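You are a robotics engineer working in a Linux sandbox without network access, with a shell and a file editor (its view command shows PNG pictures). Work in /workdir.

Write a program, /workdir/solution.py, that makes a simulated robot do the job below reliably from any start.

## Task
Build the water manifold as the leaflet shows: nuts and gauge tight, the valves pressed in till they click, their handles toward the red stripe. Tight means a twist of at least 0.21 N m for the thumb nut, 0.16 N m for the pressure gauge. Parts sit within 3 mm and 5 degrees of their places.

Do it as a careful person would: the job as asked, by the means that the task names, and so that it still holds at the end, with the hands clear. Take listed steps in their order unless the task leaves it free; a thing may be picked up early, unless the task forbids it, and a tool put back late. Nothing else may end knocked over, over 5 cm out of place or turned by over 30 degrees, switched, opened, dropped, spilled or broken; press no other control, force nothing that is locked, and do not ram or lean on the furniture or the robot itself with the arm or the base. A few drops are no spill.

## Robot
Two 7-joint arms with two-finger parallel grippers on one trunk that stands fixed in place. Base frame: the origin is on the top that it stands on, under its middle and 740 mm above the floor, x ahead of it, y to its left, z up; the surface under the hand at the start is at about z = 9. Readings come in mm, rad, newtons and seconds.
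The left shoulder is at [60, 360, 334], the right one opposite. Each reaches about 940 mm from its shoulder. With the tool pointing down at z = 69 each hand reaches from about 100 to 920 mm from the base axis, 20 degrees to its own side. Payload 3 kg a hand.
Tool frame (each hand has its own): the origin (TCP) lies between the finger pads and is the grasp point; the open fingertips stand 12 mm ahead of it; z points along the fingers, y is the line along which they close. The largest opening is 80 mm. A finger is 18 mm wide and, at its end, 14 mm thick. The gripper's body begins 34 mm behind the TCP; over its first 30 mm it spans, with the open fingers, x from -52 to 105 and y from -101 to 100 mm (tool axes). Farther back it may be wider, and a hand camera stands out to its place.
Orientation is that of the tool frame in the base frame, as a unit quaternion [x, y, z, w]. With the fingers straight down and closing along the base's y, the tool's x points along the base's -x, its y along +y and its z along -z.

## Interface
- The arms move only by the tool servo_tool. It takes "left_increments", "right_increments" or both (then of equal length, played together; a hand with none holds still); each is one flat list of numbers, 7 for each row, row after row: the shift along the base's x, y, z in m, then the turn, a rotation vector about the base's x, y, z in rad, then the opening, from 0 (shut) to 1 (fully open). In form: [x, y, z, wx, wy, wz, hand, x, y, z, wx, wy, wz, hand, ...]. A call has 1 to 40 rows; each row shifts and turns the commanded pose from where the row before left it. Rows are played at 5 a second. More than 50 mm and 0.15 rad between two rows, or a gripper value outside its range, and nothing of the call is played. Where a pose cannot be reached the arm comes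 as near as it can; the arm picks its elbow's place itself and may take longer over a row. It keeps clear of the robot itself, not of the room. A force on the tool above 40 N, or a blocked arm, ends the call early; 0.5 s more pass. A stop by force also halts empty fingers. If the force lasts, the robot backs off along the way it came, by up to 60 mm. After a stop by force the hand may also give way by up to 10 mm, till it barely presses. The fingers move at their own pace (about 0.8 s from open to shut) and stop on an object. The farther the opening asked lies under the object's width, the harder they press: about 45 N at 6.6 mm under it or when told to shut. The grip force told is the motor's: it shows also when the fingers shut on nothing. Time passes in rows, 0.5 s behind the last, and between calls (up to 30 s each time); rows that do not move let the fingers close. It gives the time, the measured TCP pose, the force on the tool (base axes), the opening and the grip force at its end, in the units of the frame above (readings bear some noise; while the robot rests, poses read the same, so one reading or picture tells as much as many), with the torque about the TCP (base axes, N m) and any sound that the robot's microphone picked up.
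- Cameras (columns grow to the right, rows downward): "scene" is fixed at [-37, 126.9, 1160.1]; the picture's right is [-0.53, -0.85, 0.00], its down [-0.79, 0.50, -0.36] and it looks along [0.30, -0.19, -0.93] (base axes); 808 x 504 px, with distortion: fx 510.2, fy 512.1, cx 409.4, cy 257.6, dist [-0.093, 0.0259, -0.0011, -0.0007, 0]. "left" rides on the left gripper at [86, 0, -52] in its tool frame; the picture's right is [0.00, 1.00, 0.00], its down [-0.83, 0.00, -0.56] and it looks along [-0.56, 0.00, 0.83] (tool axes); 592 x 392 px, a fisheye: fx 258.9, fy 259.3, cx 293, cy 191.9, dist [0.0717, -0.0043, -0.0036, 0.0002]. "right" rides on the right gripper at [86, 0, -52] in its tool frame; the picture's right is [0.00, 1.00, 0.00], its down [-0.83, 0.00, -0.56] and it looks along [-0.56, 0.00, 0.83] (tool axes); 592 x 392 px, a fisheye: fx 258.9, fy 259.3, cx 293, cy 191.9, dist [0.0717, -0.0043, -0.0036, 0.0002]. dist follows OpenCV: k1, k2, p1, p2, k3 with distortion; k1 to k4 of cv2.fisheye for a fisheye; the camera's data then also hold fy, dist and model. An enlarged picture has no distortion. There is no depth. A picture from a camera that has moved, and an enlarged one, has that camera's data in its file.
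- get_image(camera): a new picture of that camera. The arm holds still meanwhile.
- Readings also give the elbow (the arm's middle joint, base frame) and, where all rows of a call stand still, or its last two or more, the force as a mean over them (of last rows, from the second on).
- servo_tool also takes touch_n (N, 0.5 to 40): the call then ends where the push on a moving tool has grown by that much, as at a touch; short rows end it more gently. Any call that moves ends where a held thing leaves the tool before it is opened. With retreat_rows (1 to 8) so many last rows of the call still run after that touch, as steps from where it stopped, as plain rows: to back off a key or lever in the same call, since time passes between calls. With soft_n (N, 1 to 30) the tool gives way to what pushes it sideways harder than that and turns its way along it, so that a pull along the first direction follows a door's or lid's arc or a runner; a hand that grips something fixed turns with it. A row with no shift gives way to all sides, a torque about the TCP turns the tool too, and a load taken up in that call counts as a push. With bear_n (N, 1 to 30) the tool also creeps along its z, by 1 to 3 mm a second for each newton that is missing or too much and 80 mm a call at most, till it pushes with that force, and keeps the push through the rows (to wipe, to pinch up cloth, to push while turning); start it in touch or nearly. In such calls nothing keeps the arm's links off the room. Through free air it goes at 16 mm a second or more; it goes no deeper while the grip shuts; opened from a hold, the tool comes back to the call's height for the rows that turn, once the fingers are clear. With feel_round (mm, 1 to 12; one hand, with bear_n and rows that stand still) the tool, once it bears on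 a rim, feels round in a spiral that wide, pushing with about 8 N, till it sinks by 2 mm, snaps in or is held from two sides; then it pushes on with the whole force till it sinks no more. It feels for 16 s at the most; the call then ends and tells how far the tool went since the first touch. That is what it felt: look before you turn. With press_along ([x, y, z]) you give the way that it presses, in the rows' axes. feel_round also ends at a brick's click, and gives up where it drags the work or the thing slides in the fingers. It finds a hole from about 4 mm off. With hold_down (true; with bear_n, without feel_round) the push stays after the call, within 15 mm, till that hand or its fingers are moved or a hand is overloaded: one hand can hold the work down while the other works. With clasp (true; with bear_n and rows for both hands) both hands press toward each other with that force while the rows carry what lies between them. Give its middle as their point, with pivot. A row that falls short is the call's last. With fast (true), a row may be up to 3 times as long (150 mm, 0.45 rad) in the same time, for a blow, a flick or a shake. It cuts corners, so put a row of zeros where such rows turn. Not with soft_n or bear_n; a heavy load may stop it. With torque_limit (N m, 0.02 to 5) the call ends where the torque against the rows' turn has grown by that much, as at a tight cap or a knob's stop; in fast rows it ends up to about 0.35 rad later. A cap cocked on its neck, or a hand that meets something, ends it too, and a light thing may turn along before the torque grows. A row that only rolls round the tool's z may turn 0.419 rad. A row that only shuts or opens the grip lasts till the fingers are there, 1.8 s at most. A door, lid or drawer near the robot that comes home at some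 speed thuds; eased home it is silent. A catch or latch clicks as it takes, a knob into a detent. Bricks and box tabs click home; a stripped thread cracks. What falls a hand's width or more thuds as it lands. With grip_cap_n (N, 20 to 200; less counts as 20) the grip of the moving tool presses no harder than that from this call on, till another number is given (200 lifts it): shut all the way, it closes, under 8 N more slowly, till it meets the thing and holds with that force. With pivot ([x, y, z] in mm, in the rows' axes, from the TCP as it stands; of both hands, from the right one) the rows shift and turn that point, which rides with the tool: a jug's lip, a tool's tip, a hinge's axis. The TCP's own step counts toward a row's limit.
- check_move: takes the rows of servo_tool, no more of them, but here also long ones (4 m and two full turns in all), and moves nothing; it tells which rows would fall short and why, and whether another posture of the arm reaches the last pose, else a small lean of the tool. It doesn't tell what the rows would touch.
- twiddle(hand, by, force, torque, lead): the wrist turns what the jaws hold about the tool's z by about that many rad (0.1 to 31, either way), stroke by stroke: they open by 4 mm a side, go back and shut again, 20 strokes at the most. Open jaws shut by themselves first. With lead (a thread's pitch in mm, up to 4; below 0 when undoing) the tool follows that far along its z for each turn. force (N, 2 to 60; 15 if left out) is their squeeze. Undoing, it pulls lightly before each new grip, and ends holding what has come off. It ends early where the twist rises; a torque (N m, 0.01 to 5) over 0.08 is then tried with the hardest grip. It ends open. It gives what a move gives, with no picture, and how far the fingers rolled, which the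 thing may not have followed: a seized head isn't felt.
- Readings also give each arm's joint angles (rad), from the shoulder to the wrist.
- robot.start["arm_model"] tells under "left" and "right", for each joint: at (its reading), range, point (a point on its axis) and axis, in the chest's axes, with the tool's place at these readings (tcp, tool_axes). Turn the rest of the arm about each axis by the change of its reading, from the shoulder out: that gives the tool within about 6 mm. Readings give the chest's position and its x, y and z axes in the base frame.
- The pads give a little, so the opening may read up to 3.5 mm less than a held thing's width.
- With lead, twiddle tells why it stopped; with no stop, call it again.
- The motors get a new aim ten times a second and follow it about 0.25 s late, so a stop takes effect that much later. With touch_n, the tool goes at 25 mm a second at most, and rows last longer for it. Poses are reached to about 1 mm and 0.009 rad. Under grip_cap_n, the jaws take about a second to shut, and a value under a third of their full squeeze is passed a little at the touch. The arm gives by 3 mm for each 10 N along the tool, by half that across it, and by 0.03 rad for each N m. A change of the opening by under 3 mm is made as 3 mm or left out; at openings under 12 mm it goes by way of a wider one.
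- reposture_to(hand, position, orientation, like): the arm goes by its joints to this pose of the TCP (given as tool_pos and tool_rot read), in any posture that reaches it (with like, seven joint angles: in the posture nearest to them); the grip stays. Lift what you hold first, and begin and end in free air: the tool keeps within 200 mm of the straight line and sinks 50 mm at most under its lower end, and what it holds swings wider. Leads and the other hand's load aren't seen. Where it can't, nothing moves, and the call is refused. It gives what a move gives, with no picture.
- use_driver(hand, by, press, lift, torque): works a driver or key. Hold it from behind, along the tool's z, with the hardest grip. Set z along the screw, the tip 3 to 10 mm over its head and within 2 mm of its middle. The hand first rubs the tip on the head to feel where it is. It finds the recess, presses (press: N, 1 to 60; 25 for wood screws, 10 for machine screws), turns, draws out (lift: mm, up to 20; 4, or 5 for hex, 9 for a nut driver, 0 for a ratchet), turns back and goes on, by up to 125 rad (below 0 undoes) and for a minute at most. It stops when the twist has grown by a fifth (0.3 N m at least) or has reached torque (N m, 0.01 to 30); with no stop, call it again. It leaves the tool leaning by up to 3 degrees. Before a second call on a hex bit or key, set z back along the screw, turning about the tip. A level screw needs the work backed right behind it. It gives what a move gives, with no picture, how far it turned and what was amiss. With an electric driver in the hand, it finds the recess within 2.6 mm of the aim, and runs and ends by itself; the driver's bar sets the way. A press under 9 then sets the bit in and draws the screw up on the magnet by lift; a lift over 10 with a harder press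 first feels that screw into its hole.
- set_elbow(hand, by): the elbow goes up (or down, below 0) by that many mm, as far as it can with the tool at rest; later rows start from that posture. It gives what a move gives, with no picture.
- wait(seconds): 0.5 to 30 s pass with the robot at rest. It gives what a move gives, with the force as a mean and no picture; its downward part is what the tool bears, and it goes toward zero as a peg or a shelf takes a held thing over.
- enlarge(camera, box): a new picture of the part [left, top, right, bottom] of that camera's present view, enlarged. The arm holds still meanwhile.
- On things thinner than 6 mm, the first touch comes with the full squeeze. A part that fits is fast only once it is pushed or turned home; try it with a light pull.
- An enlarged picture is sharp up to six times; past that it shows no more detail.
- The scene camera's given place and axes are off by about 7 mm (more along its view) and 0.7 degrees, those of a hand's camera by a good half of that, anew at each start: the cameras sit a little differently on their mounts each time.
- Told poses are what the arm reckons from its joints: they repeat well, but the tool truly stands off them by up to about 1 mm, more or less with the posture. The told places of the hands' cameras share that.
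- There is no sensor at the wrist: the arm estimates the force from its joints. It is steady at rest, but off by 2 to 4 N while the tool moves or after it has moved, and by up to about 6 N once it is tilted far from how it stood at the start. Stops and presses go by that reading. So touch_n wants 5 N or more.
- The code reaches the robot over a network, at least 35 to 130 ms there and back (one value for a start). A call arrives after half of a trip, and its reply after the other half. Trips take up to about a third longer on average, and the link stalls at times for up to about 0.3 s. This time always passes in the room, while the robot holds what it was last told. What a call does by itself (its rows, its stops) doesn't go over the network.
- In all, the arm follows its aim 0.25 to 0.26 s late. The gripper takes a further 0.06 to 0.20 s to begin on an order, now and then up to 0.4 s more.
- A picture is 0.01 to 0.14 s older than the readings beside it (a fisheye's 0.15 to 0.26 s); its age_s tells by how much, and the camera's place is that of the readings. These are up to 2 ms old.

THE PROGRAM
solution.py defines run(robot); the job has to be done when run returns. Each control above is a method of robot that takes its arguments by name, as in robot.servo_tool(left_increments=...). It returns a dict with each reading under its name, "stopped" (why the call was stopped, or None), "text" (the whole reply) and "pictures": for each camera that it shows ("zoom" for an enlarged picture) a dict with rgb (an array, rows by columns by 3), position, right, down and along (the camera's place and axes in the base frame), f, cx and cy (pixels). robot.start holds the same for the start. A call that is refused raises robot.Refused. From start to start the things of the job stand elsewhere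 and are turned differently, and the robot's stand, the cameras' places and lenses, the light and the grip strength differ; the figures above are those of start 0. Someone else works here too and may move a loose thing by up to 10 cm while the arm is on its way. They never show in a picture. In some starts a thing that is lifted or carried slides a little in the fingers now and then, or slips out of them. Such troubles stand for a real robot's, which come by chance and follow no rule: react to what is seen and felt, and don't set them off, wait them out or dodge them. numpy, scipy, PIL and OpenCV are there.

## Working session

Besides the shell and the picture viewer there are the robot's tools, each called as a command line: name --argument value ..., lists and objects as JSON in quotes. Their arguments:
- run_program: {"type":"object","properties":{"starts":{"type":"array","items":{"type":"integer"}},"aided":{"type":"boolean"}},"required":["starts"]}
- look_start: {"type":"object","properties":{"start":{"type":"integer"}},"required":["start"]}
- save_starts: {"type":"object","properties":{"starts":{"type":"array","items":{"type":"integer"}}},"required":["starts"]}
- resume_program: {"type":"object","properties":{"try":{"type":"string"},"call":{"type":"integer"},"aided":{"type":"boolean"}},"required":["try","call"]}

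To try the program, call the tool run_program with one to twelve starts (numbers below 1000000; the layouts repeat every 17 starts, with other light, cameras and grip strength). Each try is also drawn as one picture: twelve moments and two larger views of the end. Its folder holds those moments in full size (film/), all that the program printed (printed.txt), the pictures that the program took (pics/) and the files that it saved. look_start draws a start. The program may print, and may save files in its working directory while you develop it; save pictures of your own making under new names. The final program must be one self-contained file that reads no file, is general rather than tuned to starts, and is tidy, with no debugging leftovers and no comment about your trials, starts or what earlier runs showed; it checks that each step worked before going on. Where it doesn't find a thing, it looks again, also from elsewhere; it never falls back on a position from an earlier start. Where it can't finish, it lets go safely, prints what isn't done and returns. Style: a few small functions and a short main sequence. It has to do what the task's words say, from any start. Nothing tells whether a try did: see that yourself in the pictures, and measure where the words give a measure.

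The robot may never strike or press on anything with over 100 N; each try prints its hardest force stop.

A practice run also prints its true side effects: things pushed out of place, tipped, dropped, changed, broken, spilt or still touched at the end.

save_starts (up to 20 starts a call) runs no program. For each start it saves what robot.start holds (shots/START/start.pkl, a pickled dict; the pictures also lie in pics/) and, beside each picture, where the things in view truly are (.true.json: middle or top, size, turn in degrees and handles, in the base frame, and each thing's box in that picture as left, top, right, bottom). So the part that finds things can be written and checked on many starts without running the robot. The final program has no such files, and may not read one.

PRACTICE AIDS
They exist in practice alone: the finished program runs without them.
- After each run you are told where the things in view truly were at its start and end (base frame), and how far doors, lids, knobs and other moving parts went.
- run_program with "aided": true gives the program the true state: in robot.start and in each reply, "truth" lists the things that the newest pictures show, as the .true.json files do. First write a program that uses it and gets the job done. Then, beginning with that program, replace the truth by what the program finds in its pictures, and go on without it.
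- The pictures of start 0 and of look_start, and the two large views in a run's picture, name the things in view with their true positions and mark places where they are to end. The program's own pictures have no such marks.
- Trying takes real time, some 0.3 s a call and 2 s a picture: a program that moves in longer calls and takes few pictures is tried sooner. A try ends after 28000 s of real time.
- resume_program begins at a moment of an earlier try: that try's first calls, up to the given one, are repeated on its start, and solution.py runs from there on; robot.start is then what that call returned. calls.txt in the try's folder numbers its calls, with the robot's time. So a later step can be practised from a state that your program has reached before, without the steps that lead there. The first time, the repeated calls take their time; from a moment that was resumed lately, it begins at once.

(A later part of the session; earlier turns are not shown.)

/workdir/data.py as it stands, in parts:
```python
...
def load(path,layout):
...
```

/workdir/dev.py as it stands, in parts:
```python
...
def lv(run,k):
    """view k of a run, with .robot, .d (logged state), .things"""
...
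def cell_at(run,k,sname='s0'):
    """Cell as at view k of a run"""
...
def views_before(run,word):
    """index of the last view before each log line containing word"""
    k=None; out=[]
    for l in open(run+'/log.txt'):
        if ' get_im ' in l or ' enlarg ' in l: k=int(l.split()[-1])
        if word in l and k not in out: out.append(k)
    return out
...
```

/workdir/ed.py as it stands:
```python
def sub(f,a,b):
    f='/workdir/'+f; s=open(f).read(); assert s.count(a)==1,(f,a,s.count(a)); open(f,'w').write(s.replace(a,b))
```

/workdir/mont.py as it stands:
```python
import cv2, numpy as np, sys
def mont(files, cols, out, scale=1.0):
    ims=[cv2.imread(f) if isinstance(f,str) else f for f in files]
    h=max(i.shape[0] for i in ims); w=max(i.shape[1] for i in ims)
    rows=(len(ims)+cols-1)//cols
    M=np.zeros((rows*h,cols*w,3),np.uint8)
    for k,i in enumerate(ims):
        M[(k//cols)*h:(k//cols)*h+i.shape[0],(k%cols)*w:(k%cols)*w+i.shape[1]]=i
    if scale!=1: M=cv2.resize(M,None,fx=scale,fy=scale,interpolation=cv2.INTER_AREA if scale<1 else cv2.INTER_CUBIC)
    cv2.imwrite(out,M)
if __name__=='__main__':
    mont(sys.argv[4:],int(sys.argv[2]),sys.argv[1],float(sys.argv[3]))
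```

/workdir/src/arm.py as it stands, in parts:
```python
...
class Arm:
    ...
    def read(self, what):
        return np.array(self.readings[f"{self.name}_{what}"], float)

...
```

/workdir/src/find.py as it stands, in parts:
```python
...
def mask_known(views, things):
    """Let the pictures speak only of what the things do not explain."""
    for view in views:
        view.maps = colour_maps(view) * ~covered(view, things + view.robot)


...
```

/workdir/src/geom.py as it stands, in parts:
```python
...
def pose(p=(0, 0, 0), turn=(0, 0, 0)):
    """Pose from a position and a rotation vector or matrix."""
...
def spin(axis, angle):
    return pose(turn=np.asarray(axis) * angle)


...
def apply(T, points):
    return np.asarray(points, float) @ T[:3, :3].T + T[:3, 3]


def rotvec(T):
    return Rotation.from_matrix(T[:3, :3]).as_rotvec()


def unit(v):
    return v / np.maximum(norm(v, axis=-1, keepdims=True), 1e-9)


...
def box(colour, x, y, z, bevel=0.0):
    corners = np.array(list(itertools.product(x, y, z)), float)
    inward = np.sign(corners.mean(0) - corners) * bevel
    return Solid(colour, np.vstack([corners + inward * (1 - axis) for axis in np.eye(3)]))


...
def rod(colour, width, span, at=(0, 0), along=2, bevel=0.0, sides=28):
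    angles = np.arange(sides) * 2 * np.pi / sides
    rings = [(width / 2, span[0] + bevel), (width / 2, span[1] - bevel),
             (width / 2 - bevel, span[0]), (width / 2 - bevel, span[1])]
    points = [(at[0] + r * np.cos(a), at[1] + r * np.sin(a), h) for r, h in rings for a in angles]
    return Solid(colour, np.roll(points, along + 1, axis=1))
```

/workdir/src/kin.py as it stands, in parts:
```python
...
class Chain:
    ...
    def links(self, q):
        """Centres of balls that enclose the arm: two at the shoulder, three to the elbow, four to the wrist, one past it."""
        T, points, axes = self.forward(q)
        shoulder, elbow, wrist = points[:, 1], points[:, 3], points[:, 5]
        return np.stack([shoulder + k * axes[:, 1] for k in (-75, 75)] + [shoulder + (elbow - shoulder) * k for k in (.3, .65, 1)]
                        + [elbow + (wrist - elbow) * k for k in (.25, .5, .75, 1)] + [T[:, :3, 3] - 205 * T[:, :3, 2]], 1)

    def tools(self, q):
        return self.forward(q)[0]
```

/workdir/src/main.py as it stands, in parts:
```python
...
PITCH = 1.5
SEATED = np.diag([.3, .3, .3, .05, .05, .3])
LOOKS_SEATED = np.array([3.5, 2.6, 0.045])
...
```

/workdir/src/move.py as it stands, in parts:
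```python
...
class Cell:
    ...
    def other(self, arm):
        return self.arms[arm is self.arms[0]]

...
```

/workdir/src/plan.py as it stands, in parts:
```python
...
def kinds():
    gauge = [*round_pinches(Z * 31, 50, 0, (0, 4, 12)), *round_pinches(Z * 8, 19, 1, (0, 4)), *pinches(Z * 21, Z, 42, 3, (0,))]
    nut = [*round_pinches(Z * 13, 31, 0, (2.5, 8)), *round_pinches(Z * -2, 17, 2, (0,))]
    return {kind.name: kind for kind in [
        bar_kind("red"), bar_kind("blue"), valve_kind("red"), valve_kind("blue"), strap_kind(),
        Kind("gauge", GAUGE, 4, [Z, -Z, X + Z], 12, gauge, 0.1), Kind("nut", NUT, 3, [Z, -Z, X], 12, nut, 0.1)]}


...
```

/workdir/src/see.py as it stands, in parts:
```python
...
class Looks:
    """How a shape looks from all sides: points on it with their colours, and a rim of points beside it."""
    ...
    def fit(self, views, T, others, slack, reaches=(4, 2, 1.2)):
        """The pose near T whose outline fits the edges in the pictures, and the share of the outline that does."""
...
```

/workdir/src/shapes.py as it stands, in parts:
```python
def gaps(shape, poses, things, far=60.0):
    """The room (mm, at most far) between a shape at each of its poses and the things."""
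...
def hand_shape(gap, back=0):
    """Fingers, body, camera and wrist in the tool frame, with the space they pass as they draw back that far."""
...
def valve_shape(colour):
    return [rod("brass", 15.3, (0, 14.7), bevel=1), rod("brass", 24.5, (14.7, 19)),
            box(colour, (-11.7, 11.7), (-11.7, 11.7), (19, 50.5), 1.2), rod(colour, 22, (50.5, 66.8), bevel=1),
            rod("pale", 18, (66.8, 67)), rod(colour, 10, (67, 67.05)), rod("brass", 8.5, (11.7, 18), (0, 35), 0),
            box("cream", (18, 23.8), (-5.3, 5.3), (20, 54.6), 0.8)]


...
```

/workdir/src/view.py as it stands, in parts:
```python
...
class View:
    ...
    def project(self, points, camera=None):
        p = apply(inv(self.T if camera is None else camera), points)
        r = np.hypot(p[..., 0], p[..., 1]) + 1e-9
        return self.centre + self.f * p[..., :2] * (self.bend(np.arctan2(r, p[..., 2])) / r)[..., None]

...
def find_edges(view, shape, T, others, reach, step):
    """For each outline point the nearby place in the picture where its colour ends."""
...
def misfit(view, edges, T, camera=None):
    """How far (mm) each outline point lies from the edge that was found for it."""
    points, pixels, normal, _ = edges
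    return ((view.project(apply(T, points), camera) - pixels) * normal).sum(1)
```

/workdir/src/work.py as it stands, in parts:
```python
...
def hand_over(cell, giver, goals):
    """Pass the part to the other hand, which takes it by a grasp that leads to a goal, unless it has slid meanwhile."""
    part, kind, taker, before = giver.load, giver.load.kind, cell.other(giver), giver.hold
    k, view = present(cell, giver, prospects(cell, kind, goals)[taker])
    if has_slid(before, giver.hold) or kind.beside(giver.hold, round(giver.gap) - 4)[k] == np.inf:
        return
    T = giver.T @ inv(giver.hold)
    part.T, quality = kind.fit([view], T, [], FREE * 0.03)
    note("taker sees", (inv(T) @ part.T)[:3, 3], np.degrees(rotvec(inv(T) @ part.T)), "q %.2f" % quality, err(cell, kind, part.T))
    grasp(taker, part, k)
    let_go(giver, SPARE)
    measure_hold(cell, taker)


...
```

```bash
cd /workdir && cat src/view.py src/see.py
```

```text
# ---------------------------------------------------------------- pictures

TONES = {"red": (162, 52, 47), "blue": (57, 92, 137), "brass": (182, 142, 57), "pale": (207, 200, 192),
         "dark": (67, 65, 64), "brown": (132, 102, 72), "bore": (32, 32, 34), "print": (200, 195, 188),
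         "cream": (207, 200, 192), "grey": (142, 142, 138), "wood": (202, 177, 132), "steel": (150, 130, 100)}


class View:
    """One picture with the pose of its camera."""

    def __init__(self, picture, mount=np.eye(4)):
        axes = np.array([picture["right"], picture["down"], picture["along"]]).T
        self.told = pose(picture["position"], Rotation.from_matrix(axes).as_matrix())
        self.T = self.told @ mount
        self.rgb = picture["rgb"]
        self.soft = cv2.GaussianBlur(self.rgb.astype(np.float32), (0, 0), 0.8) + 12
        self.f = np.array([picture["f"], picture.get("fy", picture["f"])])
        self.centre = np.array([picture["cx"], picture["cy"]])
        self.dist = picture["dist"] if picture.get("model") == "fisheye" else None

    def bend(self, angle):
        """Image radius, in focal lengths, of a ray this far off the axis."""
        if self.dist is None:
            return np.tan(np.minimum(angle, 1.5))
        return angle * np.polyval([*self.dist[::-1], 1], np.minimum(angle, 1.5) ** 2)

    def project(self, points, camera=None):
        p = apply(inv(self.T if camera is None else camera), points)
        r = np.hypot(p[..., 0], p[..., 1]) + 1e-9
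        return self.centre + self.f * p[..., :2] * (self.bend(np.arctan2(r, p[..., 2])) / r)[..., None]

    def rays(self, pixels):
        q = (np.asarray(pixels, float) - self.centre) / self.f
        angles = np.linspace(0, 1.5, 1500)
        angle = np.interp(norm(q, axis=-1), self.bend(angles), angles)[..., None]
        return np.concatenate([unit(q) * np.sin(angle), np.cos(angle)], -1) @ self.T[:3, :3].T

    def inside(self, pixels, margin=2):
        return ((pixels > margin) & (pixels < np.array(self.rgb.shape[1::-1]) - margin - 1)).all(-1)

    def sample(self, image, pixels):
        return cv2.remap(image, pixels.astype(np.float32), None, cv2.INTER_LINEAR, borderMode=cv2.BORDER_REPLICATE)


def first_hit(things, eye, rays):
    """The depth and the solid that each ray meets first; eye is one point, or one for each ray."""
    depth, met = np.full(len(rays), np.inf), np.full(len(rays), None)
    for solids, T in things:
        origins, ways = np.broadcast_arrays(apply(inv(T), eye), rays @ T[:3, :3])
        for solid in solids:
            towards = solid.centre - origins
            i = np.flatnonzero((towards ** 2).sum(1) - (towards * ways).sum(1) ** 2 < solid.radius ** 2)
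            if len(i):
                entry = solid.entry(origins[i], ways[i])
                nearer = entry < depth[i]
                depth[i[nearer]], met[i[nearer]] = entry[nearer], solid
    return depth, met


def visible_outline(view, shape, T, others, step):
    """Outline points that nothing hides, their outward directions, and how the colour changes there (nan: unknown)."""
    eye, things = view.T[:3, 3], [(shape, T), *others]
    rims = [(solid, *solid.outline(apply(inv(T), eye), step)) for solid in shape if solid.colour != "steel"]
    points, out = (np.vstack([rim[k] for rim in rims]) for k in (1, 2))
    owner, depth = np.concatenate([[rim[0]] * len(rim[1]) for rim in rims]), norm(apply(T, points) - eye, axis=1)
    (near, on), (next_to, beside) = (first_hit(things, eye, unit(apply(T, points + side * out) - eye)) for side in (-0.2, 1))
    own, shown, other = (np.array([solid and solid.colour or "" for solid in solids]) for solids in (owner, on, beside))
    keep = (view.inside(view.project(apply(T, points)), 4) & ((on == owner) | (near > depth - 1) & (shown == own))
            & (next_to > depth + np.where(other == "", 25, -8)) & (own != other))
    change = np.subtract(*(np.log([TONES.get(c, (np.nan,) * 3) for c in colours[keep]]).reshape(-1, 3) for colours in (own, other)))
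    return points[keep], out[keep], unit(change - 0.7 * change.mean(1, keepdims=True))


def find_edges(view, shape, T, others, reach, step):
    """For each outline point the nearby place in the picture where its colour ends."""
    points, out, change = visible_outline(view, shape, T, others, step)
    if not len(points):
        return points, np.zeros((0, 2)), np.zeros((0, 2)), np.zeros(0)
    pixels = view.project(apply(T, points))
    per_mm = view.project(apply(T, points + out)) - pixels
    scale = norm(per_mm, axis=1)
    n = int(np.clip(reach * np.median(scale), 3, 40)) + 3
    offsets = np.arange(-n, n + 1)
    lines = view.sample(view.soft, pixels[:, None] + offsets[None, :, None] * unit(per_mm)[:, None])
    slopes = np.gradient(np.log(lines), axis=1)
    fall = np.where(np.isnan(change[:, :1]), norm(slopes - 0.7 * slopes.mean(2, keepdims=True), axis=2),
                    -np.einsum("ijk,ik->ij", slopes, change))
    best = (fall * (1 - 0.5 * (offsets / n) ** 2))[:, 3:-3].argmax(1) + 3
    rows, about = np.arange(len(best))[:, None], best[:, None] + np.arange(-3, 4)
    steps = np.abs(np.diff(lines[rows, about], axis=1)).sum(2) ** 2 + 1e-6
    place = offsets[best] + steps @ np.arange(-2.5, 3) / steps.sum(1)
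    a, b, c = fall[rows, about[:, 2:5]].T
    weight = np.clip((b - 0.006) / 0.02, 0, 1) * (b >= np.maximum(a, c))
    return points, pixels + place[:, None] * unit(per_mm), per_mm / scale[:, None] ** 2, weight


def misfit(view, edges, T, camera=None):
    """How far (mm) each outline point lies from the edge that was found for it."""
    points, pixels, normal, _ = edges
    return ((view.project(apply(T, points), camera) - pixels) * normal).sum(1)


# ---------------------------------------------------------------- recognising things

COLOURS = ["red", "blue", "brass", "pale", "cream", "dark", "brown", "bore", "print"]
SHOWS_AS = {"grey": "pale", "steel": "pale", "chrome": "pale"}
SIGHTS = np.array([(math.cos(2.4 * k) * math.sqrt(1 - z * z), math.sin(2.4 * k) * math.sqrt(1 - z * z), z)
                   for k, z in enumerate(np.linspace(1, -1, 160))])


def covered(view, things):
    """For each colour the pixels where the things show it, or show something that is no part of the job."""
    height, width = view.rgb.shape[:2]
    pixels = np.stack(np.meshgrid(np.arange(1, width + 2, 3), np.arange(1, height + 2, 3)), -1)
    met = first_hit(things, view.T[:3, 3], view.rays(pixels).reshape(-1, 3))[1]
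    masks = np.zeros((len(met), len(COLOURS)), np.uint8)
    for solid in set(met) - {None}:
        colour = SHOWS_AS.get(solid.colour, solid.colour)
        masks[met == solid] = [colour in (None, "print", c) or (c == "print" and colour != "wood") for c in COLOURS]
    masks = ndimage.maximum_filter(masks.reshape(*pixels.shape[:2], -1), (3, 3, 1))
    return masks.repeat(3, 0).repeat(3, 1)[:height, :width] > 0


def colour_maps(view):
    """For each colour how much each pixel speaks for it (1) or against it (-1)."""
    red, green, blue = np.moveaxis(np.log(view.soft), 2, 0)
    tones = np.dstack([(red + green + blue) / 3, red - green, green - blue])
    lit = tones[tones[..., 0] > np.median(tones[..., 0]) - 0.3]
    wood = np.median(lit[lit[:, 2] > np.percentile(lit[:, 2], 97) - 0.13], 0)
    light, redness, yellowness = np.moveaxis(tones - wood, 2, 0)
    is_red, is_blue = (redness - 0.3) / 0.15, (-redness - yellowness - 0.55) / 0.15
    plain = np.minimum((-yellowness - 0.085) / 0.04, np.minimum(-is_red, -is_blue))
    maps = dict(red=is_red, blue=is_blue, brass=(yellowness - 0.2) / 0.1, bore=(-light - 0.6) / 0.2,
                pale=np.minimum(plain, (light + 0.5) / 0.1), dark=np.minimum(plain + 0.5, (-light - 0.25) / 0.1),
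                brown=np.minimum((redness - light / 3 - 0.1) / 0.05, -plain), print=np.max([plain, is_red, is_blue], 0))
    maps["cream"] = maps["pale"].clip(0, 1) - np.maximum(is_red, is_blue).clip(0, 1)
    in_circle = view.rays(np.stack(np.meshgrid(*map(np.arange, light.shape[::-1])), -1)) @ view.T[:3, 2] > 0.45
    return np.dstack([maps[c] for c in COLOURS]).clip(-1, 1) * in_circle[..., None]


class Looks:
    """How a shape looks from all sides: points on it with their colours, and a rim of points beside it."""

    def __init__(self, shape, step):
        corners = np.vstack([solid.points for solid in shape])
        self.shape, self.centre = shape, (corners.min(0) + corners.max(0)) / 2
        self.radius = norm(corners - self.centre, axis=1).max()
        main = max(shape, key=lambda solid: solid.hull.volume)
        self.colour, self.heart = SHOWS_AS.get(main.colour, main.colour), main.centre
        self.corners, self.step = corners[ConvexHull(corners).vertices], step

    @functools.cache
    def seen_from(self, k):
        across = unit(np.cross(SIGHTS[k], (0.31, 0.73, 0.61)))
        steps = np.arange(-self.radius - self.step, self.radius + 2 * self.step, self.step)
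        grid = self.centre + steps[:, None, None] * across + steps[:, None] * np.cross(SIGHTS[k], across)
        start = grid.reshape(-1, 3) + 2 * self.radius * SIGHTS[k]
        depth, met = first_hit([(self.shape, np.eye(4))], start, np.tile(-SIGHTS[k], (len(start), 1)))
        on = np.isfinite(depth)
        depth = ndimage.minimum_filter(depth.reshape(grid.shape[:2]), 3).ravel().clip(np.where(on, depth, 0))
        rim = np.isfinite(depth) & ~on
        points = np.vstack([start[i] - depth[i, None] * SIGHTS[k] for i in (on, rim)])
        colours = [solid.colour for solid in met[on]] + [self.colour] * rim.sum()
        trust = np.array([0.2 if solid.colour in ("steel", "chrome") else 1 for solid in met[on]])
        weights = np.append(trust / trust.mean(), [-0.7] * rim.sum())
        return points, np.array([COLOURS.index(SHOWS_AS.get(c, c)) for c in colours]), weights

    def match(self, views, poses):
        """For each pose the evidence for it and how much could have been seen, both in whole sights."""
        evidence, seen = np.zeros((2, len(poses)))
        usual = np.abs(self.seen_from(0)[2]).sum()
        for view in views:
            eyes = np.einsum("ni,nij->nj", view.T[:3, 3] - poses[:, :3, 3], poses[:, :3, :3]) - self.centre
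            sights, middles = (eyes @ SIGHTS.T).argmax(1), poses[:, :3, :3] @ self.centre + poses[:, :3, 3]
            worth = np.clip((330 + self.radius ** 2 / 200 - norm((middles - view.T[:3, 3])[:, :2], axis=1)) / 120, 0, 1)
            for k in np.unique(sights[worth > 0]):
                (points, colours, weights), i = self.seen_from(int(k)), (sights == k) & (worth > 0)
                pixels = view.project(points @ poses[i, :3, :3].swapaxes(1, 2) + poses[i, None, :3, 3])
                column, row = np.moveaxis(np.rint(pixels).astype(int), 2, 0)
                inside = view.inside(pixels, 0)
                values = view.maps[row * inside, column * inside, colours] * inside
                evidence[i] += values @ weights * worth[i] / usual
                seen[i] += (values != 0) @ np.abs(weights) * worth[i] / usual
        return evidence, seen

    def share(self, views, T):
        """The evidence for a pose as a share of what could be seen."""
        evidence, seen = self.match(views, T[None])
        return evidence[0] / max(seen[0], 0.5)

    def distinct(self, views, poses, count):
        """The best matching poses that differ from one another."""
        poses, kept = poses[np.argsort(-self.match(views, poses)[0])], []
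        marks = np.array([[*solid.centre, 1] for solid in self.shape] + [[*self.corners[0], 1]] * (len(self.shape) == 1)) @ poses.swapaxes(1, 2)
        while len(poses) and len(kept) < count:
            kept.append(poses[0])
            differs = norm(marks - marks[0], axis=2).max(1) > 8
            poses, marks = poses[differs], marks[differs]
        return np.array(kept)

    def moved(self, poses, steps):
        """The poses after shifts (mm) and turns (in 1/50 rad) about the shape's middle."""
        result = np.array(poses)
        result[..., :3, :3] = Rotation.from_rotvec(steps[..., 3:] / 50).as_matrix() @ poses[..., :3, :3]
        result[..., :3, 3] += (poses - result)[..., :3, :3] @ self.centre + steps[..., :3]
        return result

    def climb(self, views, poses, slack):
        """Improve the match of each pose by small random steps along a few of its own axes."""
        rng, count = np.random.default_rng(0), len(poses)
        spread = np.repeat([8 + self.radius / 6, min(20, 800 / self.radius)], 3)
        for reach in np.geomspace(1, 0.1, 12):
            steps = rng.normal(size=(count, 24, 6)) * spread * reach * (rng.random((count, 24, 6)) < 0.35)
            steps = (steps.reshape(count, 48, 3) @ poses[:, :3, :3].swapaxes(1, 2)).reshape(-1, 6) @ slack.T
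            steps[::24] = 0
            trials = self.moved(np.repeat(poses, 24, 0), steps)
            poses = trials[24 * np.arange(count) + self.match(views, trials)[0].reshape(count, 24).argmax(1)]
        return poses

    def fit(self, views, T, others, slack, reaches=(4, 2, 1.2)):
        """The pose near T whose outline fits the edges in the pictures, and the share of the outline that does."""
        def misfits(x):
            return np.concatenate([misfit(view, found, self.moved(T, slack @ x)) for view, found in zip(views, edges)])

        x = np.zeros(6)
        for reach in reaches:
            edges = [find_edges(view, self.shape, self.moved(T, slack @ x), others + view.robot, reach, min(self.step / 3, 3))
                     for view in views]
            weights = np.concatenate([found[3] for found in edges])
            if len(weights) < 12:
                return T, 0.0
            x = robust_fit(misfits, x, weights, reach)
        return self.moved(T, slack @ x), float(np.mean(weights * (np.abs(misfits(x)) < reaches[-1] / 2)))


def robust_fit(misfits, x, weights, reach):
    """The small x that makes the weighted misfits least, heeding little those that are far off."""
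    for _ in range(3):
        heed = np.sqrt(weights / (1 + (misfits(x) * 3 / reach) ** 2))
        x = least_squares(lambda x: np.concatenate([misfits(x) * heed, 0.1 * x]), x, method="lm", max_nfev=8 * len(x)).x
    return x


def slack_along(T, shares):
    """How freely (0 to 1) a pose may shift along and turn about the axes of T."""
    return np.kron(np.eye(2), T[:3, :3]) * shares


FREE, LEVEL = np.eye(6), np.diag([1, 1, .004, .002, .002, 1])
```

```bash
cd /workdir && export OMP_NUM_THREADS=1 OPENBLAS_NUM_THREADS=1 && cat > y1.py <<'E'
from dev import *
import time
cases=[]
for run in sorted(glob.glob('runs/030_start*'))+sorted(glob.glob('runs/029_start*')):
    for k in views_before(run,'sits blue valve')+views_before(run,'sits red valve'): cases.append((run,k))
cases=[('runs/030_start87',113)]+cases[int(sys.argv[1])::5]
R={}
for run,k in cases:
    views=[lv(run,k-1),lv(run,k)]; d=views[1].d
    # the part looked at
    ps=[(n,T) for n,T,p in d['parts'] if p and 'valve' in n]
    ax=views[1].T[:3,2]; 
    n,T=min(ps,key=lambda p:norm(views[1].project(apply(p[1],kinds()[p[0]].centre))-[293,160]))
    kind=kinds()[n]; others=views[1].fixed+[(s,U) for s,U in views[1].parts if U is not T]
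    tr=[t for v in views for t in v.d['truth'] if 'valve' in t['name']]
    t=min(tr,key=lambda t:norm(apply(T,kind.centre)-t['centre']))
    ty=np.radians(t['yaw']+90)
    if abs(ty)>.3: continue
    base=pose(T[:3,3],Z*np.pi)
    mask_known(views,[])
    out=[]
    for off in (0,0.09,-0.09):
        T0=base@spin(Z,ty+off)
        for name,sl,re,st in (('old',SEATED,(5,3,2,1.2),(0,)),('free',np.diag([.3,.3,.3,.05,.05,2]),(5,3,2,1.2),(0,)),('free2',np.diag([.3,.3,.3,.05,.05,2]),(5,3,3,2,2,1.2),(0,)),('multi',np.diag([.3,.3,.3,.05,.05,1]),(5,3,2,1.2),(-.1,0,.1))):
            U,q=max((kind.fit(views,T0@spin(Z,s),others,sl,re) for s in st),key=lambda f:f[1])
            e=np.degrees(rotvec(U@inv(base))[2]-ty); R.setdefault((name,off),[]).append(e); out.append('%5.1f'%e)
        out.append('|')
    print(run[-2:],k,n[:4],t['yaw'],*out,flush=True)
for key,e in R.items(): print(key,'mean %.2f sd %.2f max %.1f'%(np.mean(e),np.std(e),np.abs(e).max()))
E
(timeout 560 python3 y1.py 0 > y1_0.txt 2>&1 &) ; timeout 560 python3 y1.py 2 > y1_2.txt 2>&1; sleep 5; tail -42 y1_0.txt; tail -12 y1_2.txt
```

```text
87 113 blue -85.0  -2.4  -2.6  -2.6  -2.7 |  -2.0  -2.6  -2.6  -2.5 |  -2.9  -2.6  -2.5  -2.6 |
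82 97 blue -91.0   0.3   0.1   0.2   0.1 |   1.2   0.0   0.3   0.4 |  -0.4   0.1   0.1   0.2 |
82 152 red  -90.0   0.4   0.5   0.4   0.2 |   1.0   0.3   0.4   0.7 |  -0.3   0.4   0.4   0.3 |
83 132 red  -90.0   0.8   0.9   0.9   0.3 |   1.3   1.0   0.9   0.6 |  -0.8   0.8   0.9   0.4 |
84 131 red  -90.0   1.2   1.3   1.2   1.2 |   2.0   1.2   1.0   1.7 |   0.7   1.2   1.2   1.2 |
85 89 blue -90.0  -0.8  -0.8  -0.7  -0.7 |   0.2  -0.7  -0.8  -0.6 |  -1.1  -0.7  -0.7  -0.6 |
85 150 red  -91.0   1.1   1.5   1.3   1.2 |   1.8   1.5   1.3   1.3 |   0.5   1.3   1.3   1.3 |
86 135 red  -90.0  -0.2  -0.1  -0.3  -0.2 |   0.5  -0.2  -0.2  -0.2 |  -0.5  -0.2  -0.1  -0.3 |
87 124 red  -97.0  -0.2  -0.2  -0.2  -0.1 |   0.5  -0.2  -0.4  -0.2 |  -1.1  -0.4  -0.4  -0.8 |
88 97 blue -90.0  -0.2  -0.0  -0.2  -0.3 |   0.5  -0.2  -0.2  -0.3 |  -0.9  -0.2  -0.2  -0.1 |
90 83 blue -90.0  -0.5  -0.6  -0.7  -0.2 |   0.2  -0.8  -0.6  -0.5 |  -1.2  -0.7  -0.6  -0.7 |
90 149 red  -90.0  -0.5  -0.6  -0.6  -0.7 |   0.2  -0.6  -0.6  -0.5 |  -1.0  -0.6  -0.6  -0.6 |
92 127 red  -90.0   0.2   0.1   0.3   0.3 |   0.7   0.2   0.4   0.2 |  -0.1   0.4   0.1   0.3 |
96 130 blue -90.0  -0.0  -0.1   0.1  -0.3 |   0.6   0.0  -0.1   0.2 |  -0.9  -0.1  -0.2  -0.1 |
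97 100 blue -90.0  -1.1  -1.3  -1.3  -1.4 |  -0.1  -1.4  -1.4  -1.4 |  -1.6  -1.3  -1.3  -1.6 |
69 86 blue -90.0  -0.0  -0.0  -0.0  -0.4 |   0.7   0.1  -0.3   0.0 |  -1.1  -0.3  -0.1  -0.4 |
69 138 red  -90.0  -0.8  -1.2  -0.9  -1.1 |  -0.2  -0.8  -0.8  -0.7 |  -1.7  -1.0  -1.1  -1.1 |
70 173 red  -90.0  -0.3  -0.4  -0.9  -0.8 |   0.5  -0.4  -0.9  -0.5 |  -1.4  -0.7  -0.9  -0.7 |
71 116 red  -90.0   1.6   1.6   1.7   1.9 |   2.6   2.0   1.7   1.7 |  -0.6   1.6   1.9   1.9 |
72 116 blue -90.0   0.3   0.3   0.4   0.3 |   0.7   0.3   0.4   0.4 |  -0.0   0.3   0.2   0.3 |
73 103 blue -90.0  -0.7  -0.7  -0.6  -0.7 |  -0.1  -0.7  -0.7  -0.6 |  -1.3  -0.7  -0.7  -0.7 |
75 90 blue -90.0  -0.0   0.0   0.1   0.1 |   1.0   0.0  -0.0   0.1 |  -1.0  -0.2  -0.1  -0.1 |
75 148 red  -90.0  -0.6  -0.7  -0.8  -0.7 |   0.1  -0.6  -0.6  -0.7 |  -1.0  -0.7  -0.8  -0.8 |
76 139 red  -90.0   1.3   1.7   1.6   1.0 |   2.1   1.3   1.6   1.9 |   0.2   1.0   1.4   1.3 |
77 140 red  -90.0  -0.7  -0.8  -0.9  -0.7 |  -0.2  -0.7  -0.7  -0.8 |  -1.2  -0.7  -0.8  -0.8 |
78 105 blue -91.0   0.5   0.5   0.5   0.6 |   0.9   0.5   0.5   0.7 |   0.1   0.5   0.5   0.5 |
80 118 blue -90.0   0.6   0.7   0.6   0.5 |   1.0   0.7   0.6   0.6 |   0.3   0.6   0.6   0.7 |
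81 85 blue -90.0   0.2   0.3   0.3   0.5 |   1.1   0.6   0.5   0.6 |  -0.5   0.4   0.5   0.3 |
81 145 red  -90.0   0.1  -0.1  -0.1  -0.0 |   0.4  -0.0  -0.0   0.0 |  -0.8  -0.1  -0.2   0.1 |
('old', 0) mean -0.01 sd 0.81 max 2.4
('free', 0) mean -0.03 sd 0.92 max 2.6
('free2', 0) mean -0.04 sd 0.91 max 2.6
('multi', 0) mean -0.10 sd 0.87 max 2.7
('old', 0.09) mean 0.66 sd 0.85 max 2.6
('free', 0.09) mean -0.00 sd 0.91 max 2.6
('free2', 0.09) mean -0.05 sd 0.89 max 2.6
('multi', 0.09) mean 0.06 sd 0.92 max 2.5
('old', -0.09) mean -0.75 sd 0.74 max 2.9
('free', -0.09) mean -0.09 sd 0.85 max 2.6
('free2', -0.09) mean -0.09 sd 0.91 max 2.5
('multi', -0.09) mean -0.11 sd 0.92 max 2.6
('old', 0) mean -0.33 sd 0.76 max 2.4
('free', 0) mean -0.39 sd 0.83 max 2.6
('free2', 0) mean -0.38 sd 0.87 max 2.6
('multi', 0) mean -0.40 sd 0.85 max 2.7
('old', 0.09) mean 0.34 sd 0.72 max 2.0
('free', 0.09) mean -0.34 sd 0.82 max 2.6
('free2', 0.09) mean -0.38 sd 0.87 max 2.6
('multi', 0.09) mean -0.21 sd 0.87 max 2.5
('old', -0.09) mean -1.00 sd 0.76 max 2.9
('free', -0.09) mean -0.39 sd 0.86 max 2.6
('free2', -0.09) mean -0.38 sd 0.87 max 2.5
('multi', -0.09) mean -0.41 sd 0.83 max 2.6
```

```bash
cd /workdir && export OMP_NUM_THREADS=1 OPENBLAS_NUM_THREADS=1 && cat > a_.py <<'E'
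from dev import *
ims=[]
for run,k in (('runs/030_start87',113),('runs/029_start71',116)):
    views=[lv(run,k-1),lv(run,k)]; d=views[1].d
    ps=[(n,T) for n,T,p in d['parts'] if p and 'valve' in n]
    n,T=min(ps,key=lambda p:norm(views[1].project(apply(p[1],kinds()[p[0]].centre))-[293,160]))
    kind=kinds()[n]; others=views[1].fixed+[(s,U) for s,U in views[1].parts if U is not T]
    U,q=kind.fit(views,T,others,np.diag([.3,.3,.3,.05,.05,2]),(5,3,2,1.2))
    for v in views:
        c=v.project(apply(U,kind.centre)).astype(int); S=5;h=45
        im=cv2.resize(v.rgb[...,::-1][c[1]-h:c[1]+h,c[0]-h:c[0]+h],None,fx=S,fy=S,interpolation=cv2.INTER_CUBIC)
        e=find_edges(v,kind.shape,U,others+v.robot,1.2,1.2)
        for p,w,m in zip(v.project(apply(U,e[0])),e[3],misfit(v,e,U)):
            p=(p-(c-h)+.5)*S
            cv2.circle(im,(int(p[0]),int(p[1])),1,(0,255,0) if w>.5 and abs(m)<.6 else (255,0,255),-1)
        ims.append(im)
cv2.imwrite('a.png',np.vstack([np.hstack(ims[:2]),np.hstack(ims[2:])]))
E
python3 a_.py
```

```text
(no output)
```

View /workdir/a.png

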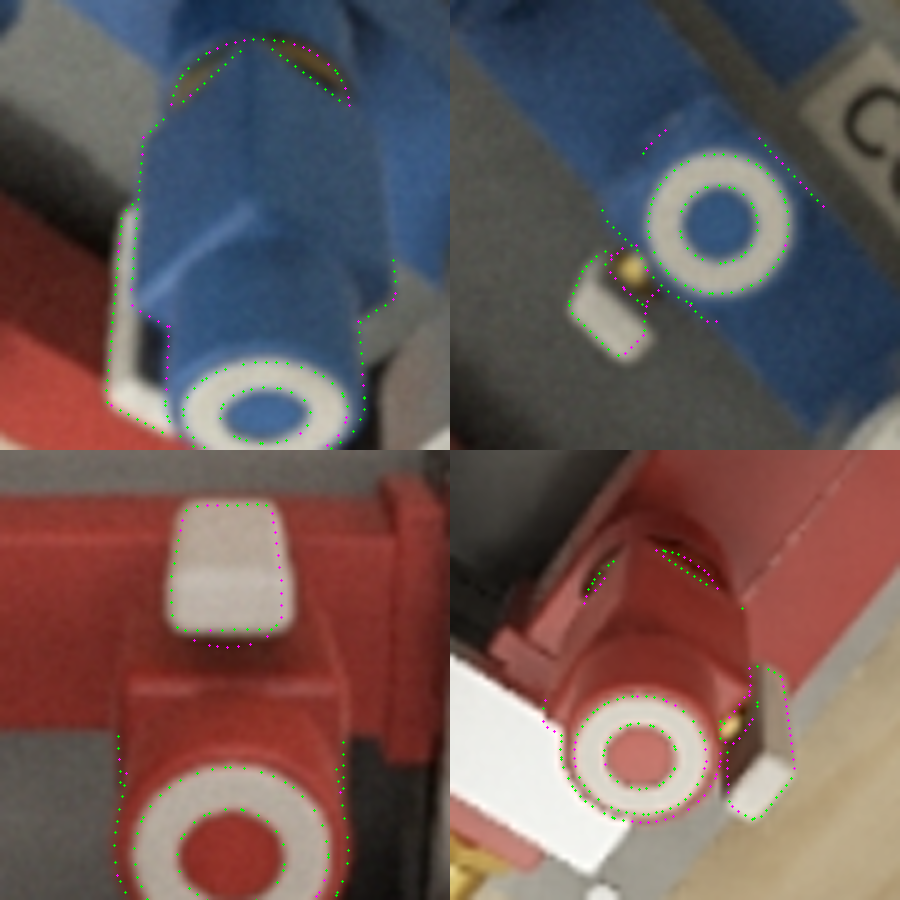

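```bash
cd /workdir && export OMP_NUM_THREADS=1 OPENBLAS_NUM_THREADS=1 && cat > y2.py <<'E'
from dev import *
import time
cases=[]
for run in sorted(glob.glob('runs/030_start*'))+sorted(glob.glob('runs/029_start*')):
    for k in views_before(run,'sits blue valve')+views_before(run,'sits red valve'): cases.append((run,k))
cases=[('runs/030_start87',113)]+cases[int(sys.argv[1])::5]
P=dict(hw=5.3,h0=18,h1=23.8,hz0=20,hz1=54.6,hb=.8,b=11.7,bz=50.5,bb=1.2,top=22,ring=18,dot=10,col=24.5,neck=8.5)
def shape(colour,hw,h0,h1,hz0,hz1,hb,b,bz,bb,top,ring,dot,col,neck):
    return [rod("brass", 15.3, (0, 14.7), bevel=1), rod("brass", col, (14.7, 19)),
            box(colour, (-b, b), (-b, b), (19, bz), bb), rod(colour, top, (bz, 66.8), bevel=1),
            rod("pale", ring, (66.8, 67)), rod(colour, dot, (67, 67.05)), rod("brass", neck, (b, h0), (0, 35), 0),
            box("cream", (h0, h1), (-hw, hw), (hz0, hz1), hb)]
SL=np.diag([.3,.3,.3,.05,.05,2]); C=[]
for run,k in cases:
    views=[lv(run,k-1),lv(run,k)]; d=views[1].d
    ps=[(n,T) for n,T,p in d['parts'] if p and 'valve' in n]
    n,T=min(ps,key=lambda p:norm(views[1].project(apply(p[1],kinds()[p[0]].centre))-[293,160]))
    kind=kinds()[n]; others=views[1].fixed+[(s,U) for s,U in views[1].parts if U is not T and norm(U[:3,3]-T[:3,3])<200]
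    t=min([t for v in views for t in v.d['truth'] if 'valve' in t['name']],key=lambda t:norm(apply(T,kind.centre)-t['centre']))
    ty=np.radians(t['yaw']+90)
    if abs(ty)>.3: continue
    base=pose(T[:3,3],Z*np.pi)@spin(Z,ty)
    U=kind.fit(views,base,others,SL,(5,3,2))[0]
    C.append((n[:-6],views,others,base,U))
def test(P):
    L={c:Looks(shape(c,**P),3.5) for c in('red','blue')}; q=[];e=[]
    for c,views,others,base,U in C:
        qq=[]
        for v in views:
            qq.append(L[c].fit([v],U,others,np.diag([.1,.1,.02,.01,.01,2]),(2.5,1.0))[1])
        q.append(np.mean(qq))
    return np.mean(q)
t0=time.time(); best=test(P); print(best,time.time()-t0,flush=True)
for name in (sys.argv[2].split(',')):
    for sgn in (1,-1):
        ok=False
        while time.time()-t0<500:
            Q=dict(P); Q[name]+=sgn*(.3 if name in('hw','b','h1','h0') else .6); s=test(Q) if Q[name]>0 else 0
            if s<=best: break
            best,P,ok=s,Q,True
        if ok: break
    print(name,round(P[name],2),round(best,4),flush=True)
E
(timeout 570 python3 y2.py 0 hw,b,h1,hz1,h0,hb,bb,bz,ring,top,dot,hz0,col,neck > y1_0.txt 2>&1 &) ; timeout 570 python3 y2.py 2 hw,b,ring,top,dot,hz0,col,neck,h1,hz1,h0,hb,bb,bz > y1_2.txt 2>&1; sleep 5; paste y1_0.txt y1_2.txt
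```

```text
0.7016183331048489 4.912105083465576	0.6994720954228076 4.391522169113159
hw 5.9 0.7308	hw 5.9 0.7316
b 11.7 0.7308	b 11.7 0.7316
h1 24.1 0.7333	ring 18.6 0.7636
hz1 54.6 0.7333	top 21.4 0.7714
h0 17.7 0.7361	dot 10 0.7714
hb 1.4 0.7397	hz0 20 0.7714
bb 1.2 0.7397	col 25.1 0.7717
bz 49.9 0.7408	neck 8.5 0.7717
ring 18.6 0.7788	h1 24.1 0.7743
top 21.4 0.7797	hz1 54.6 0.7743
dot 10 0.7797	h0 17.7 0.7767
hz0 19.4 0.7825	hb 1.4 0.7781
	bb 1.2 0.7781
	bz 50.5 0.7781
```

```bash
cd /workdir && export OMP_NUM_THREADS=1 OPENBLAS_NUM_THREADS=1 && python3 - <<'E'
from ed import sub
sub('src/shapes.py','''rod("brass", 24.5, (14.7, 19))''','''rod("brass", 24.8, (14.7, 19))''')
sub('src/shapes.py','''rod(colour, 22, (50.5, 66.8), bevel=1)''','''rod(colour, 21.6, (50.5, 66.8), bevel=1)''')
sub('src/shapes.py','''rod("pale", 18, (66.8, 67))''','''rod("pale", 18.7, (66.8, 67))''')
sub('src/shapes.py','''box("cream", (18, 23.8), (-5.3, 5.3), (20, 54.6), 0.8)''','''box("cream", (17.8, 24), (-6, 6), (19.7, 54.6), 1.3)''')
E
sed -i "s/,('free2'.*,(-.1,0,.1))):/):/" y1.py
(timeout 560 python3 y1.py 0 > y1_0.txt 2>&1 &) ; timeout 560 python3 y1.py 3 > y1_2.txt 2>&1; sleep 5; head -1 y1_0.txt; tail -6 y1_0.txt; tail -6 y1_2.txt
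```

```text
87 113 blue -85.0  -1.3  -1.4 |  -1.1  -1.4 |  -1.6  -1.4 |
75 90 blue -90.0  -0.3  -0.3 |  -0.1  -0.3 |  -0.5  -0.3 |
75 148 red  -90.0  -0.5  -0.6 |   0.2  -0.7 |  -1.3  -0.6 |
76 139 red  -90.0   0.9   1.0 |   1.3   0.9 |   0.5   1.0 |
77 140 red  -90.0  -0.2  -0.3 |   0.2  -0.3 |  -0.7  -0.3 |
78 105 blue -91.0   0.7   0.7 |   1.0   0.6 |   0.1   0.6 |
80 118 blue -90.0   0.8   0.9 |   1.2   0.8 |   0.1   0.8 |
('old', 0) mean 0.05 sd 0.78 max 2.0
('free', 0) mean 0.05 sd 0.87 max 2.2
('old', 0.09) mean 0.50 sd 0.83 max 2.0
('free', 0.09) mean 0.09 sd 0.88 max 2.2
('old', -0.09) mean -0.39 sd 0.77 max 2.4
('free', -0.09) mean 0.02 sd 0.85 max 2.2
```

```bash
cd /workdir && export OMP_NUM_THREADS=1 OPENBLAS_NUM_THREADS=1 && python3 - <<'E'
s=open('y1.py').read()
i=s.index('    for off in (0,0.09')
s=s[:i]+'''    off=0.07*(1 if k%2 else -1)
    U,q=kind.fit(views,base@spin(Z,ty+off),others,np.diag([.3,.3,.3,.05,.05,1]),(5,3,2,1.2))
    ye=lambda U:np.degrees(rotvec(U@inv(base))[2]-ty)
    E={'both':ye(U)}
    for i,v in enumerate(views):
        V,q=kind.fit([v],U,others,np.diag([.3,.3,.05,.01,.01,1]),(2.5,2,1.2)); E['v%d'%i]=ye(V)
        out.append('q%.2f up%.2f d%.0f'%(q,unit(v.T[:3,3]-apply(U,kind.centre))[2],norm(v.T[:3,3]-apply(U,kind.centre))))
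    E['mean']=(E['v0']+E['v1'])/2; E['med']=np.median([E['v0'],E['v1'],E['both']])
    for key,e in E.items(): R.setdefault(key,[]).append(e); out.append('%5.1f'%e)
    print(run[-2:],k,n[:4],t['yaw'],*out,flush=True)
for key,e in R.items(): print(key,'mean %.2f sd %.2f max %.1f'%(np.mean(e),np.std(e),np.abs(e).max()))
'''
open('y3.py','w').write(s)
E
(timeout 560 python3 y3.py 0 > y1_0.txt 2>&1 &) ; timeout 560 python3 y3.py 3 > y1_2.txt 2>&1; sleep 12; tail -5 y1_0.txt; cat y1_2.txt
```

```text
both mean 0.14 sd 0.63 max 1.4
v0 mean -0.03 sd 0.82 max 2.3
v1 mean 0.20 sd 0.64 max 1.5
mean mean 0.09 sd 0.60 max 1.5
med mean 0.12 sd 0.55 max 1.4
87 113 blue -85.0 q0.83 up0.72 d168 q0.77 up1.00 d200  -1.4  -2.0  -0.9  -1.5  -1.4
82 130 red  -91.0 q0.78 up0.83 d144 q0.80 up0.99 d207   1.4   1.3   1.2   1.2   1.3
83 110 blue -90.0 q0.91 up0.83 d157 q0.83 up0.99 d197  -0.4  -0.2  -0.4  -0.3  -0.4
84 106 blue -90.0 q0.77 up0.77 d145 q0.92 up1.00 d203  -1.2  -0.1  -0.4  -0.3  -0.4
84 155 red  -84.0 q0.71 up0.93 d162 q0.84 up0.91 d190   0.7   1.6   0.2   0.9   0.7
85 125 red  -90.0 q0.93 up0.82 d144 q0.70 up1.00 d201  -0.3  -0.5   0.0  -0.2  -0.3
86 108 blue -90.0 q0.86 up0.79 d151 q0.81 up0.99 d200   0.2  -1.1  -0.1  -0.6  -0.1
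87 96 blue -90.0 q0.93 up0.85 d150 q0.77 up0.99 d197   0.1   0.2   0.0   0.1   0.1
87 148 red  -90.0 q0.80 up0.65 d151 q0.79 up0.99 d199  -0.2  -0.1   0.3   0.1  -0.1
88 132 red  -91.0 q0.92 up0.95 d152 q0.57 up0.92 d202   0.5   0.4   0.9   0.7   0.5
90 127 red  -90.0 q0.86 up0.81 d151 q0.81 up1.00 d199   1.5   0.2   0.0   0.1   0.2
92 105 blue -90.0 q0.87 up0.80 d159 q0.71 up1.00 d209   1.0   0.5   2.1   1.3   1.0
96 117 blue -90.0 q0.79 up0.61 d148 q0.74 up0.99 d196  -0.5  -0.6  -0.6  -0.6  -0.6
96 160 red  -90.0 q0.75 up0.81 d150 q0.77 up0.99 d197   0.9   0.7   0.9   0.8   0.9
97 133 red  -90.0 q0.87 up0.79 d148 q0.74 up1.00 d203  -0.7   0.3  -0.2   0.1  -0.2
69 116 red  -91.0 q0.79 up0.92 d139 q0.62 up0.80 d202  -0.3   0.3  -1.1  -0.4  -0.3
70 149 blue -90.0 q0.94 up0.84 d156 q0.72 up0.99 d201  -0.5  -0.4  -0.7  -0.5  -0.5
71 97 blue -90.0 q0.77 up0.84 d178 q0.88 up1.00 d199  -0.2  -0.4  -0.1  -0.3  -0.2
72 94 blue -90.0 q0.91 up0.81 d150 q0.78 up1.00 d205  -0.0  -0.1  -0.4  -0.3  -0.1
72 149 red  -90.0 q0.92 up0.82 d150 q0.72 up1.00 d206   0.7   0.4   0.1   0.3   0.4
73 143 red  -90.0 q0.90 up0.82 d152 q0.79 up0.99 d205  -0.1  -0.4  -1.1  -0.7  -0.4
75 123 red  -91.0 q0.90 up0.86 d160 q0.83 up1.00 d200   0.3   0.7   0.3   0.5   0.3
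76 114 blue -89.0 q0.85 up0.80 d153 q0.83 up1.00 d196   0.5  -0.4  -0.4  -0.4  -0.4
77 115 blue -90.0 q0.86 up0.79 d150 q0.90 up0.99 d208  -2.1  -0.4   0.3  -0.0  -0.4
78 83 blue -90.0 q0.85 up0.79 d148 q0.92 up0.99 d203   1.1  -0.8   0.7  -0.0   0.7
78 138 red  -90.0 q0.85 up0.78 d148 q0.72 up0.99 d202  -0.8  -0.8  -1.2  -1.0  -0.8
80 160 red  -90.0 q0.84 up0.81 d162 q0.78 up0.99 d199   0.7  -0.1   0.5   0.2   0.5
81 118 red  -90.0 q0.91 up0.84 d152 q0.76 up0.92 d206   0.7   0.5   1.4   1.0   0.7
both mean 0.05 sd 0.84 max 2.1
v0 mean -0.04 sd 0.71 max 2.0
v1 mean 0.05 sd 0.77 max 2.1
mean mean 0.00 sd 0.65 max 1.5
med mean 0.03 sd 0.59 max 1.4
```

```bash
cd /workdir && python3 - <<'E'
from ed import sub
sub('src/main.py','SEATED = np.diag([.3, .3, .3, .05, .05, .3])','SEATED = np.diag([.3, .3, .3, .05, .05, 1])')
E
cat > solution.py <<'E'
def run(robot):
    row=[-0.03196/7,0.01721/7,0.04778/7,0,0,0,0.52]
    print(robot.check_move(left_increments=row*7)['text'][:900])
    print(robot.check_move(right_increments=[-v for v in row[:6]]+[0])['text'][:500])
    print(robot.check_move(right_increments=[-v*7 for v in row[:6]]+[0])['text'][:500])
    r=robot.servo_tool(left_increments=row*7)
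    print(r['stopped'], '\n'.join(l[:300] for l in r['text'].split('\n') if not l.startswith('truth')))
E
```

```text
(no output)
```

resume_program --try "030_start96" --call 138

```text
start 96: the program ran to its end; ended at 289 s after 4 calls; force stops 0; side effects: mf hot is still touched; picture: runs/031_start96/film.png
truly, at the start (base frame, mm): hot water manifold middle [203.0, 579.0, 23.0], turned 12.0 degrees; cold water manifold middle [530.0, 563.0, 23.0], turned -90.0 degrees; clamp strap middle [175.0, 693.0, 9.0], turned -100.0 degrees; clamp strap middle [388.0, 867.0, 9.0], turned 2.0 degrees; hot outlet valve middle [286.0, -196.0, 12.0], turned 13.0 degrees; hot outlet valve middle [413.0, 91.0, 28.0], turned -90.0 degrees; hot outlet valve middle [169.0, 70.0, 12.0], turned 73.0 degrees; cold outlet valve middle [402.0, -210.0, 12.0], turned -24.0 degrees; cold outlet valve middle [489.0, -165.0, 12.0], turned 155.0 degrees; cold outlet valve middle [277.0, 97.0, 12.0], turned 7.0 degrees; thumb nut middle [466.0, 11.0, 30.0], turned -72.0 degrees; thumb nut middle [486.0, -64.0, 30.0], turned -72.0 degrees; pressure gauge middle [572.0, -105.0, 21.0], turned -157.0 degrees; manifold leaflet middle [672.0, 323.0, 133.0], turned -91.0 degrees
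truly, at the end (base frame, mm): hot water manifold middle [350.0, -75.0, 210.0], turned 136.0 degrees; cold water manifold middle [385.0, 323.0, 49.0], turned -90.0 degrees; clamp strap middle [175.0, 693.0, 9.0], turned -100.0 degrees; clamp strap middle [388.0, 867.0, 9.0], turned 2.0 degrees; hot outlet valve middle [286.0, -196.0, 12.0], turned 13.0 degrees; hot outlet valve middle [413.0, 91.0, 28.0], turned -90.0 degrees; hot outlet valve middle [169.0, 70.0, 12.0], turned 73.0 degrees; cold outlet valve middle [402.0, -210.0, 12.0], turned -24.0 degrees; cold outlet valve middle [489.0, -165.0, 12.0], turned 155.0 degrees; cold outlet valve middle [277.0, 97.0, 12.0], turned 7.0 degrees; thumb nut middle [466.0, 11.0, 30.0], turned -72.0 degrees; thumb nut middle [486.0, -64.0, 30.0], turned -72.0 degrees; pressure gauge middle [572.0, -105.0, 21.0], turned -157.0 degrees
left hand would fall short: row 2, 3, 4, 5, 6, 7 (row 2: the arm would meet the other arm; short by 9.0 mm and 0.0 rad; no clear posture reaches the last pose from here; it does with the tool turned by [-0.384, -0.332, -0.14] rad about the base axes)
every row is in reach
every row is in reach
None time_s: 289.2
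left_tool_pos: [321.2, -58.1, 249.2]
left_tool_rot: [0.848, -0.423, 0.319, 0.01]
left_contact_force: [1.0, 1.0, -2.0]
left_torque: [-0.1, -0.13, -0.27]
left_finger_gap: 41.6
left_gripper_force: 0.1
left_joint angles: [0.953, -0.15, 0.014, 2.597, -1.236, 0.293, -1.963]
left_elbow: [79.1, 331.2, 659.0]
left hand out of reach, approached as far as the arm can: row 2 (row 2: the arm would meet the other arm; short by 9.0 mm and 0.0 rad)
right_tool_pos: [386.1, -109.8, 192.3]
right_tool_rot: [0.902, -0.388, -0.08, -0.174]
right_contact_force: [1.5, 1.3, -0.8]
right_torque: [-0.24, 0.03, 0.08]
right_finger_gap: 30.0
right_gripper_force: 30.3
right_joint angles: [0.492, -0.208, 0.141, 2.758, 0.792, 0.492, -2.386]
right_elbow: [66.9, -343.1, 660.0]
left joints allow a turn about the tool's z of: [0.0, -0.698]
chest position: [0.0, -0.0, 334.2]
chest axes: [[1.0, 0.0, 0.0], [0.0, 1.0, 0.0], [0.0, 0.0, 1.0]]
```

```bash
cd /workdir && export OMP_NUM_THREADS=1 OPENBLAS_NUM_THREADS=1 && cat > a_.py <<'E'
from dev import *
# all handovers: view after the handover -> distances
for run in sorted(glob.glob('runs/030_start*'))+['runs/027_start60']:
    L=open(run+'/log.txt').read().split('\n')
    for i,l in enumerate(L):
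        if 'taker sees' in l:
            g=[x for x in L[i:i+10] if ' get_im ' in x]
            if not g: continue
            k=int(g[0].split()[-1]); cell=cell_at(run,k); t=[a for a in cell.arms if a.load]
            if not t: continue
            t=t[0]; g=cell.other(t)
            d0=pickle.load(open(f'{run}/v{k-1:03d}.pkl','rb')); q0=d0['q'][cell.arms.index(g)]
            moved=norm(g.chain.tools(q0[None])[0,:3,3]-g.T[:3,3])
            D=norm(g.chain.links(g.q[None])[0][:,None]-t.chain.links(t.q[None])[0],axis=2)
            D0=norm(g.chain.links(q0[None])[0][:,None]-t.chain.links(t.q[None])[0],axis=2)
            hs=[[gaps([a],g.T,[([b],t.T)],200)[0] for b in hand_shape(round(t.gap))] for a in hand_shape(round(g.gap))]
            hs=np.array(hs)
            if moved<50 or D.min()<230 or hs.min()<22: print(run[-2:],k,t.load.kind.name,'moved %.0f'%moved,'links %.0f -> %.0f'%(D0[:9,:9].min(),D[:9,:9].min()),'all %.0f'%D.min(),np.unravel_index(D.argmin(),D.shape),'hands %.0f'%hs.min(),np.unravel_index(hs.argmin(),hs.shape))
E
python3 a_.py | sed 's/np.int64//g'
```

```text
85 110 blue valve moved 60 links 264 -> 301 all 301 ((8), (8)) hands 21 ((1), (1))
86 82 blue valve moved 60 links 239 -> 283 all 283 ((8), (8)) hands 20 ((4), (2))
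94 43 red bar moved 11 links 253 -> 258 all 201 ((9), (8)) hands 18 ((3), (5))
96 33 red bar moved 8 links 261 -> 266 all 205 ((9), (8)) hands 13 ((3), (5))
96 99 blue valve moved 59 links 238 -> 281 all 281 ((8), (8)) hands 18 ((4), (2))
97 31 red bar moved 22 links 270 -> 289 all 246 ((9), (8)) hands 29 ((3), (5))
60 41 red bar moved 21 links 261 -> 277 all 240 ((9), (8)) hands 24 ((3), (5))
```

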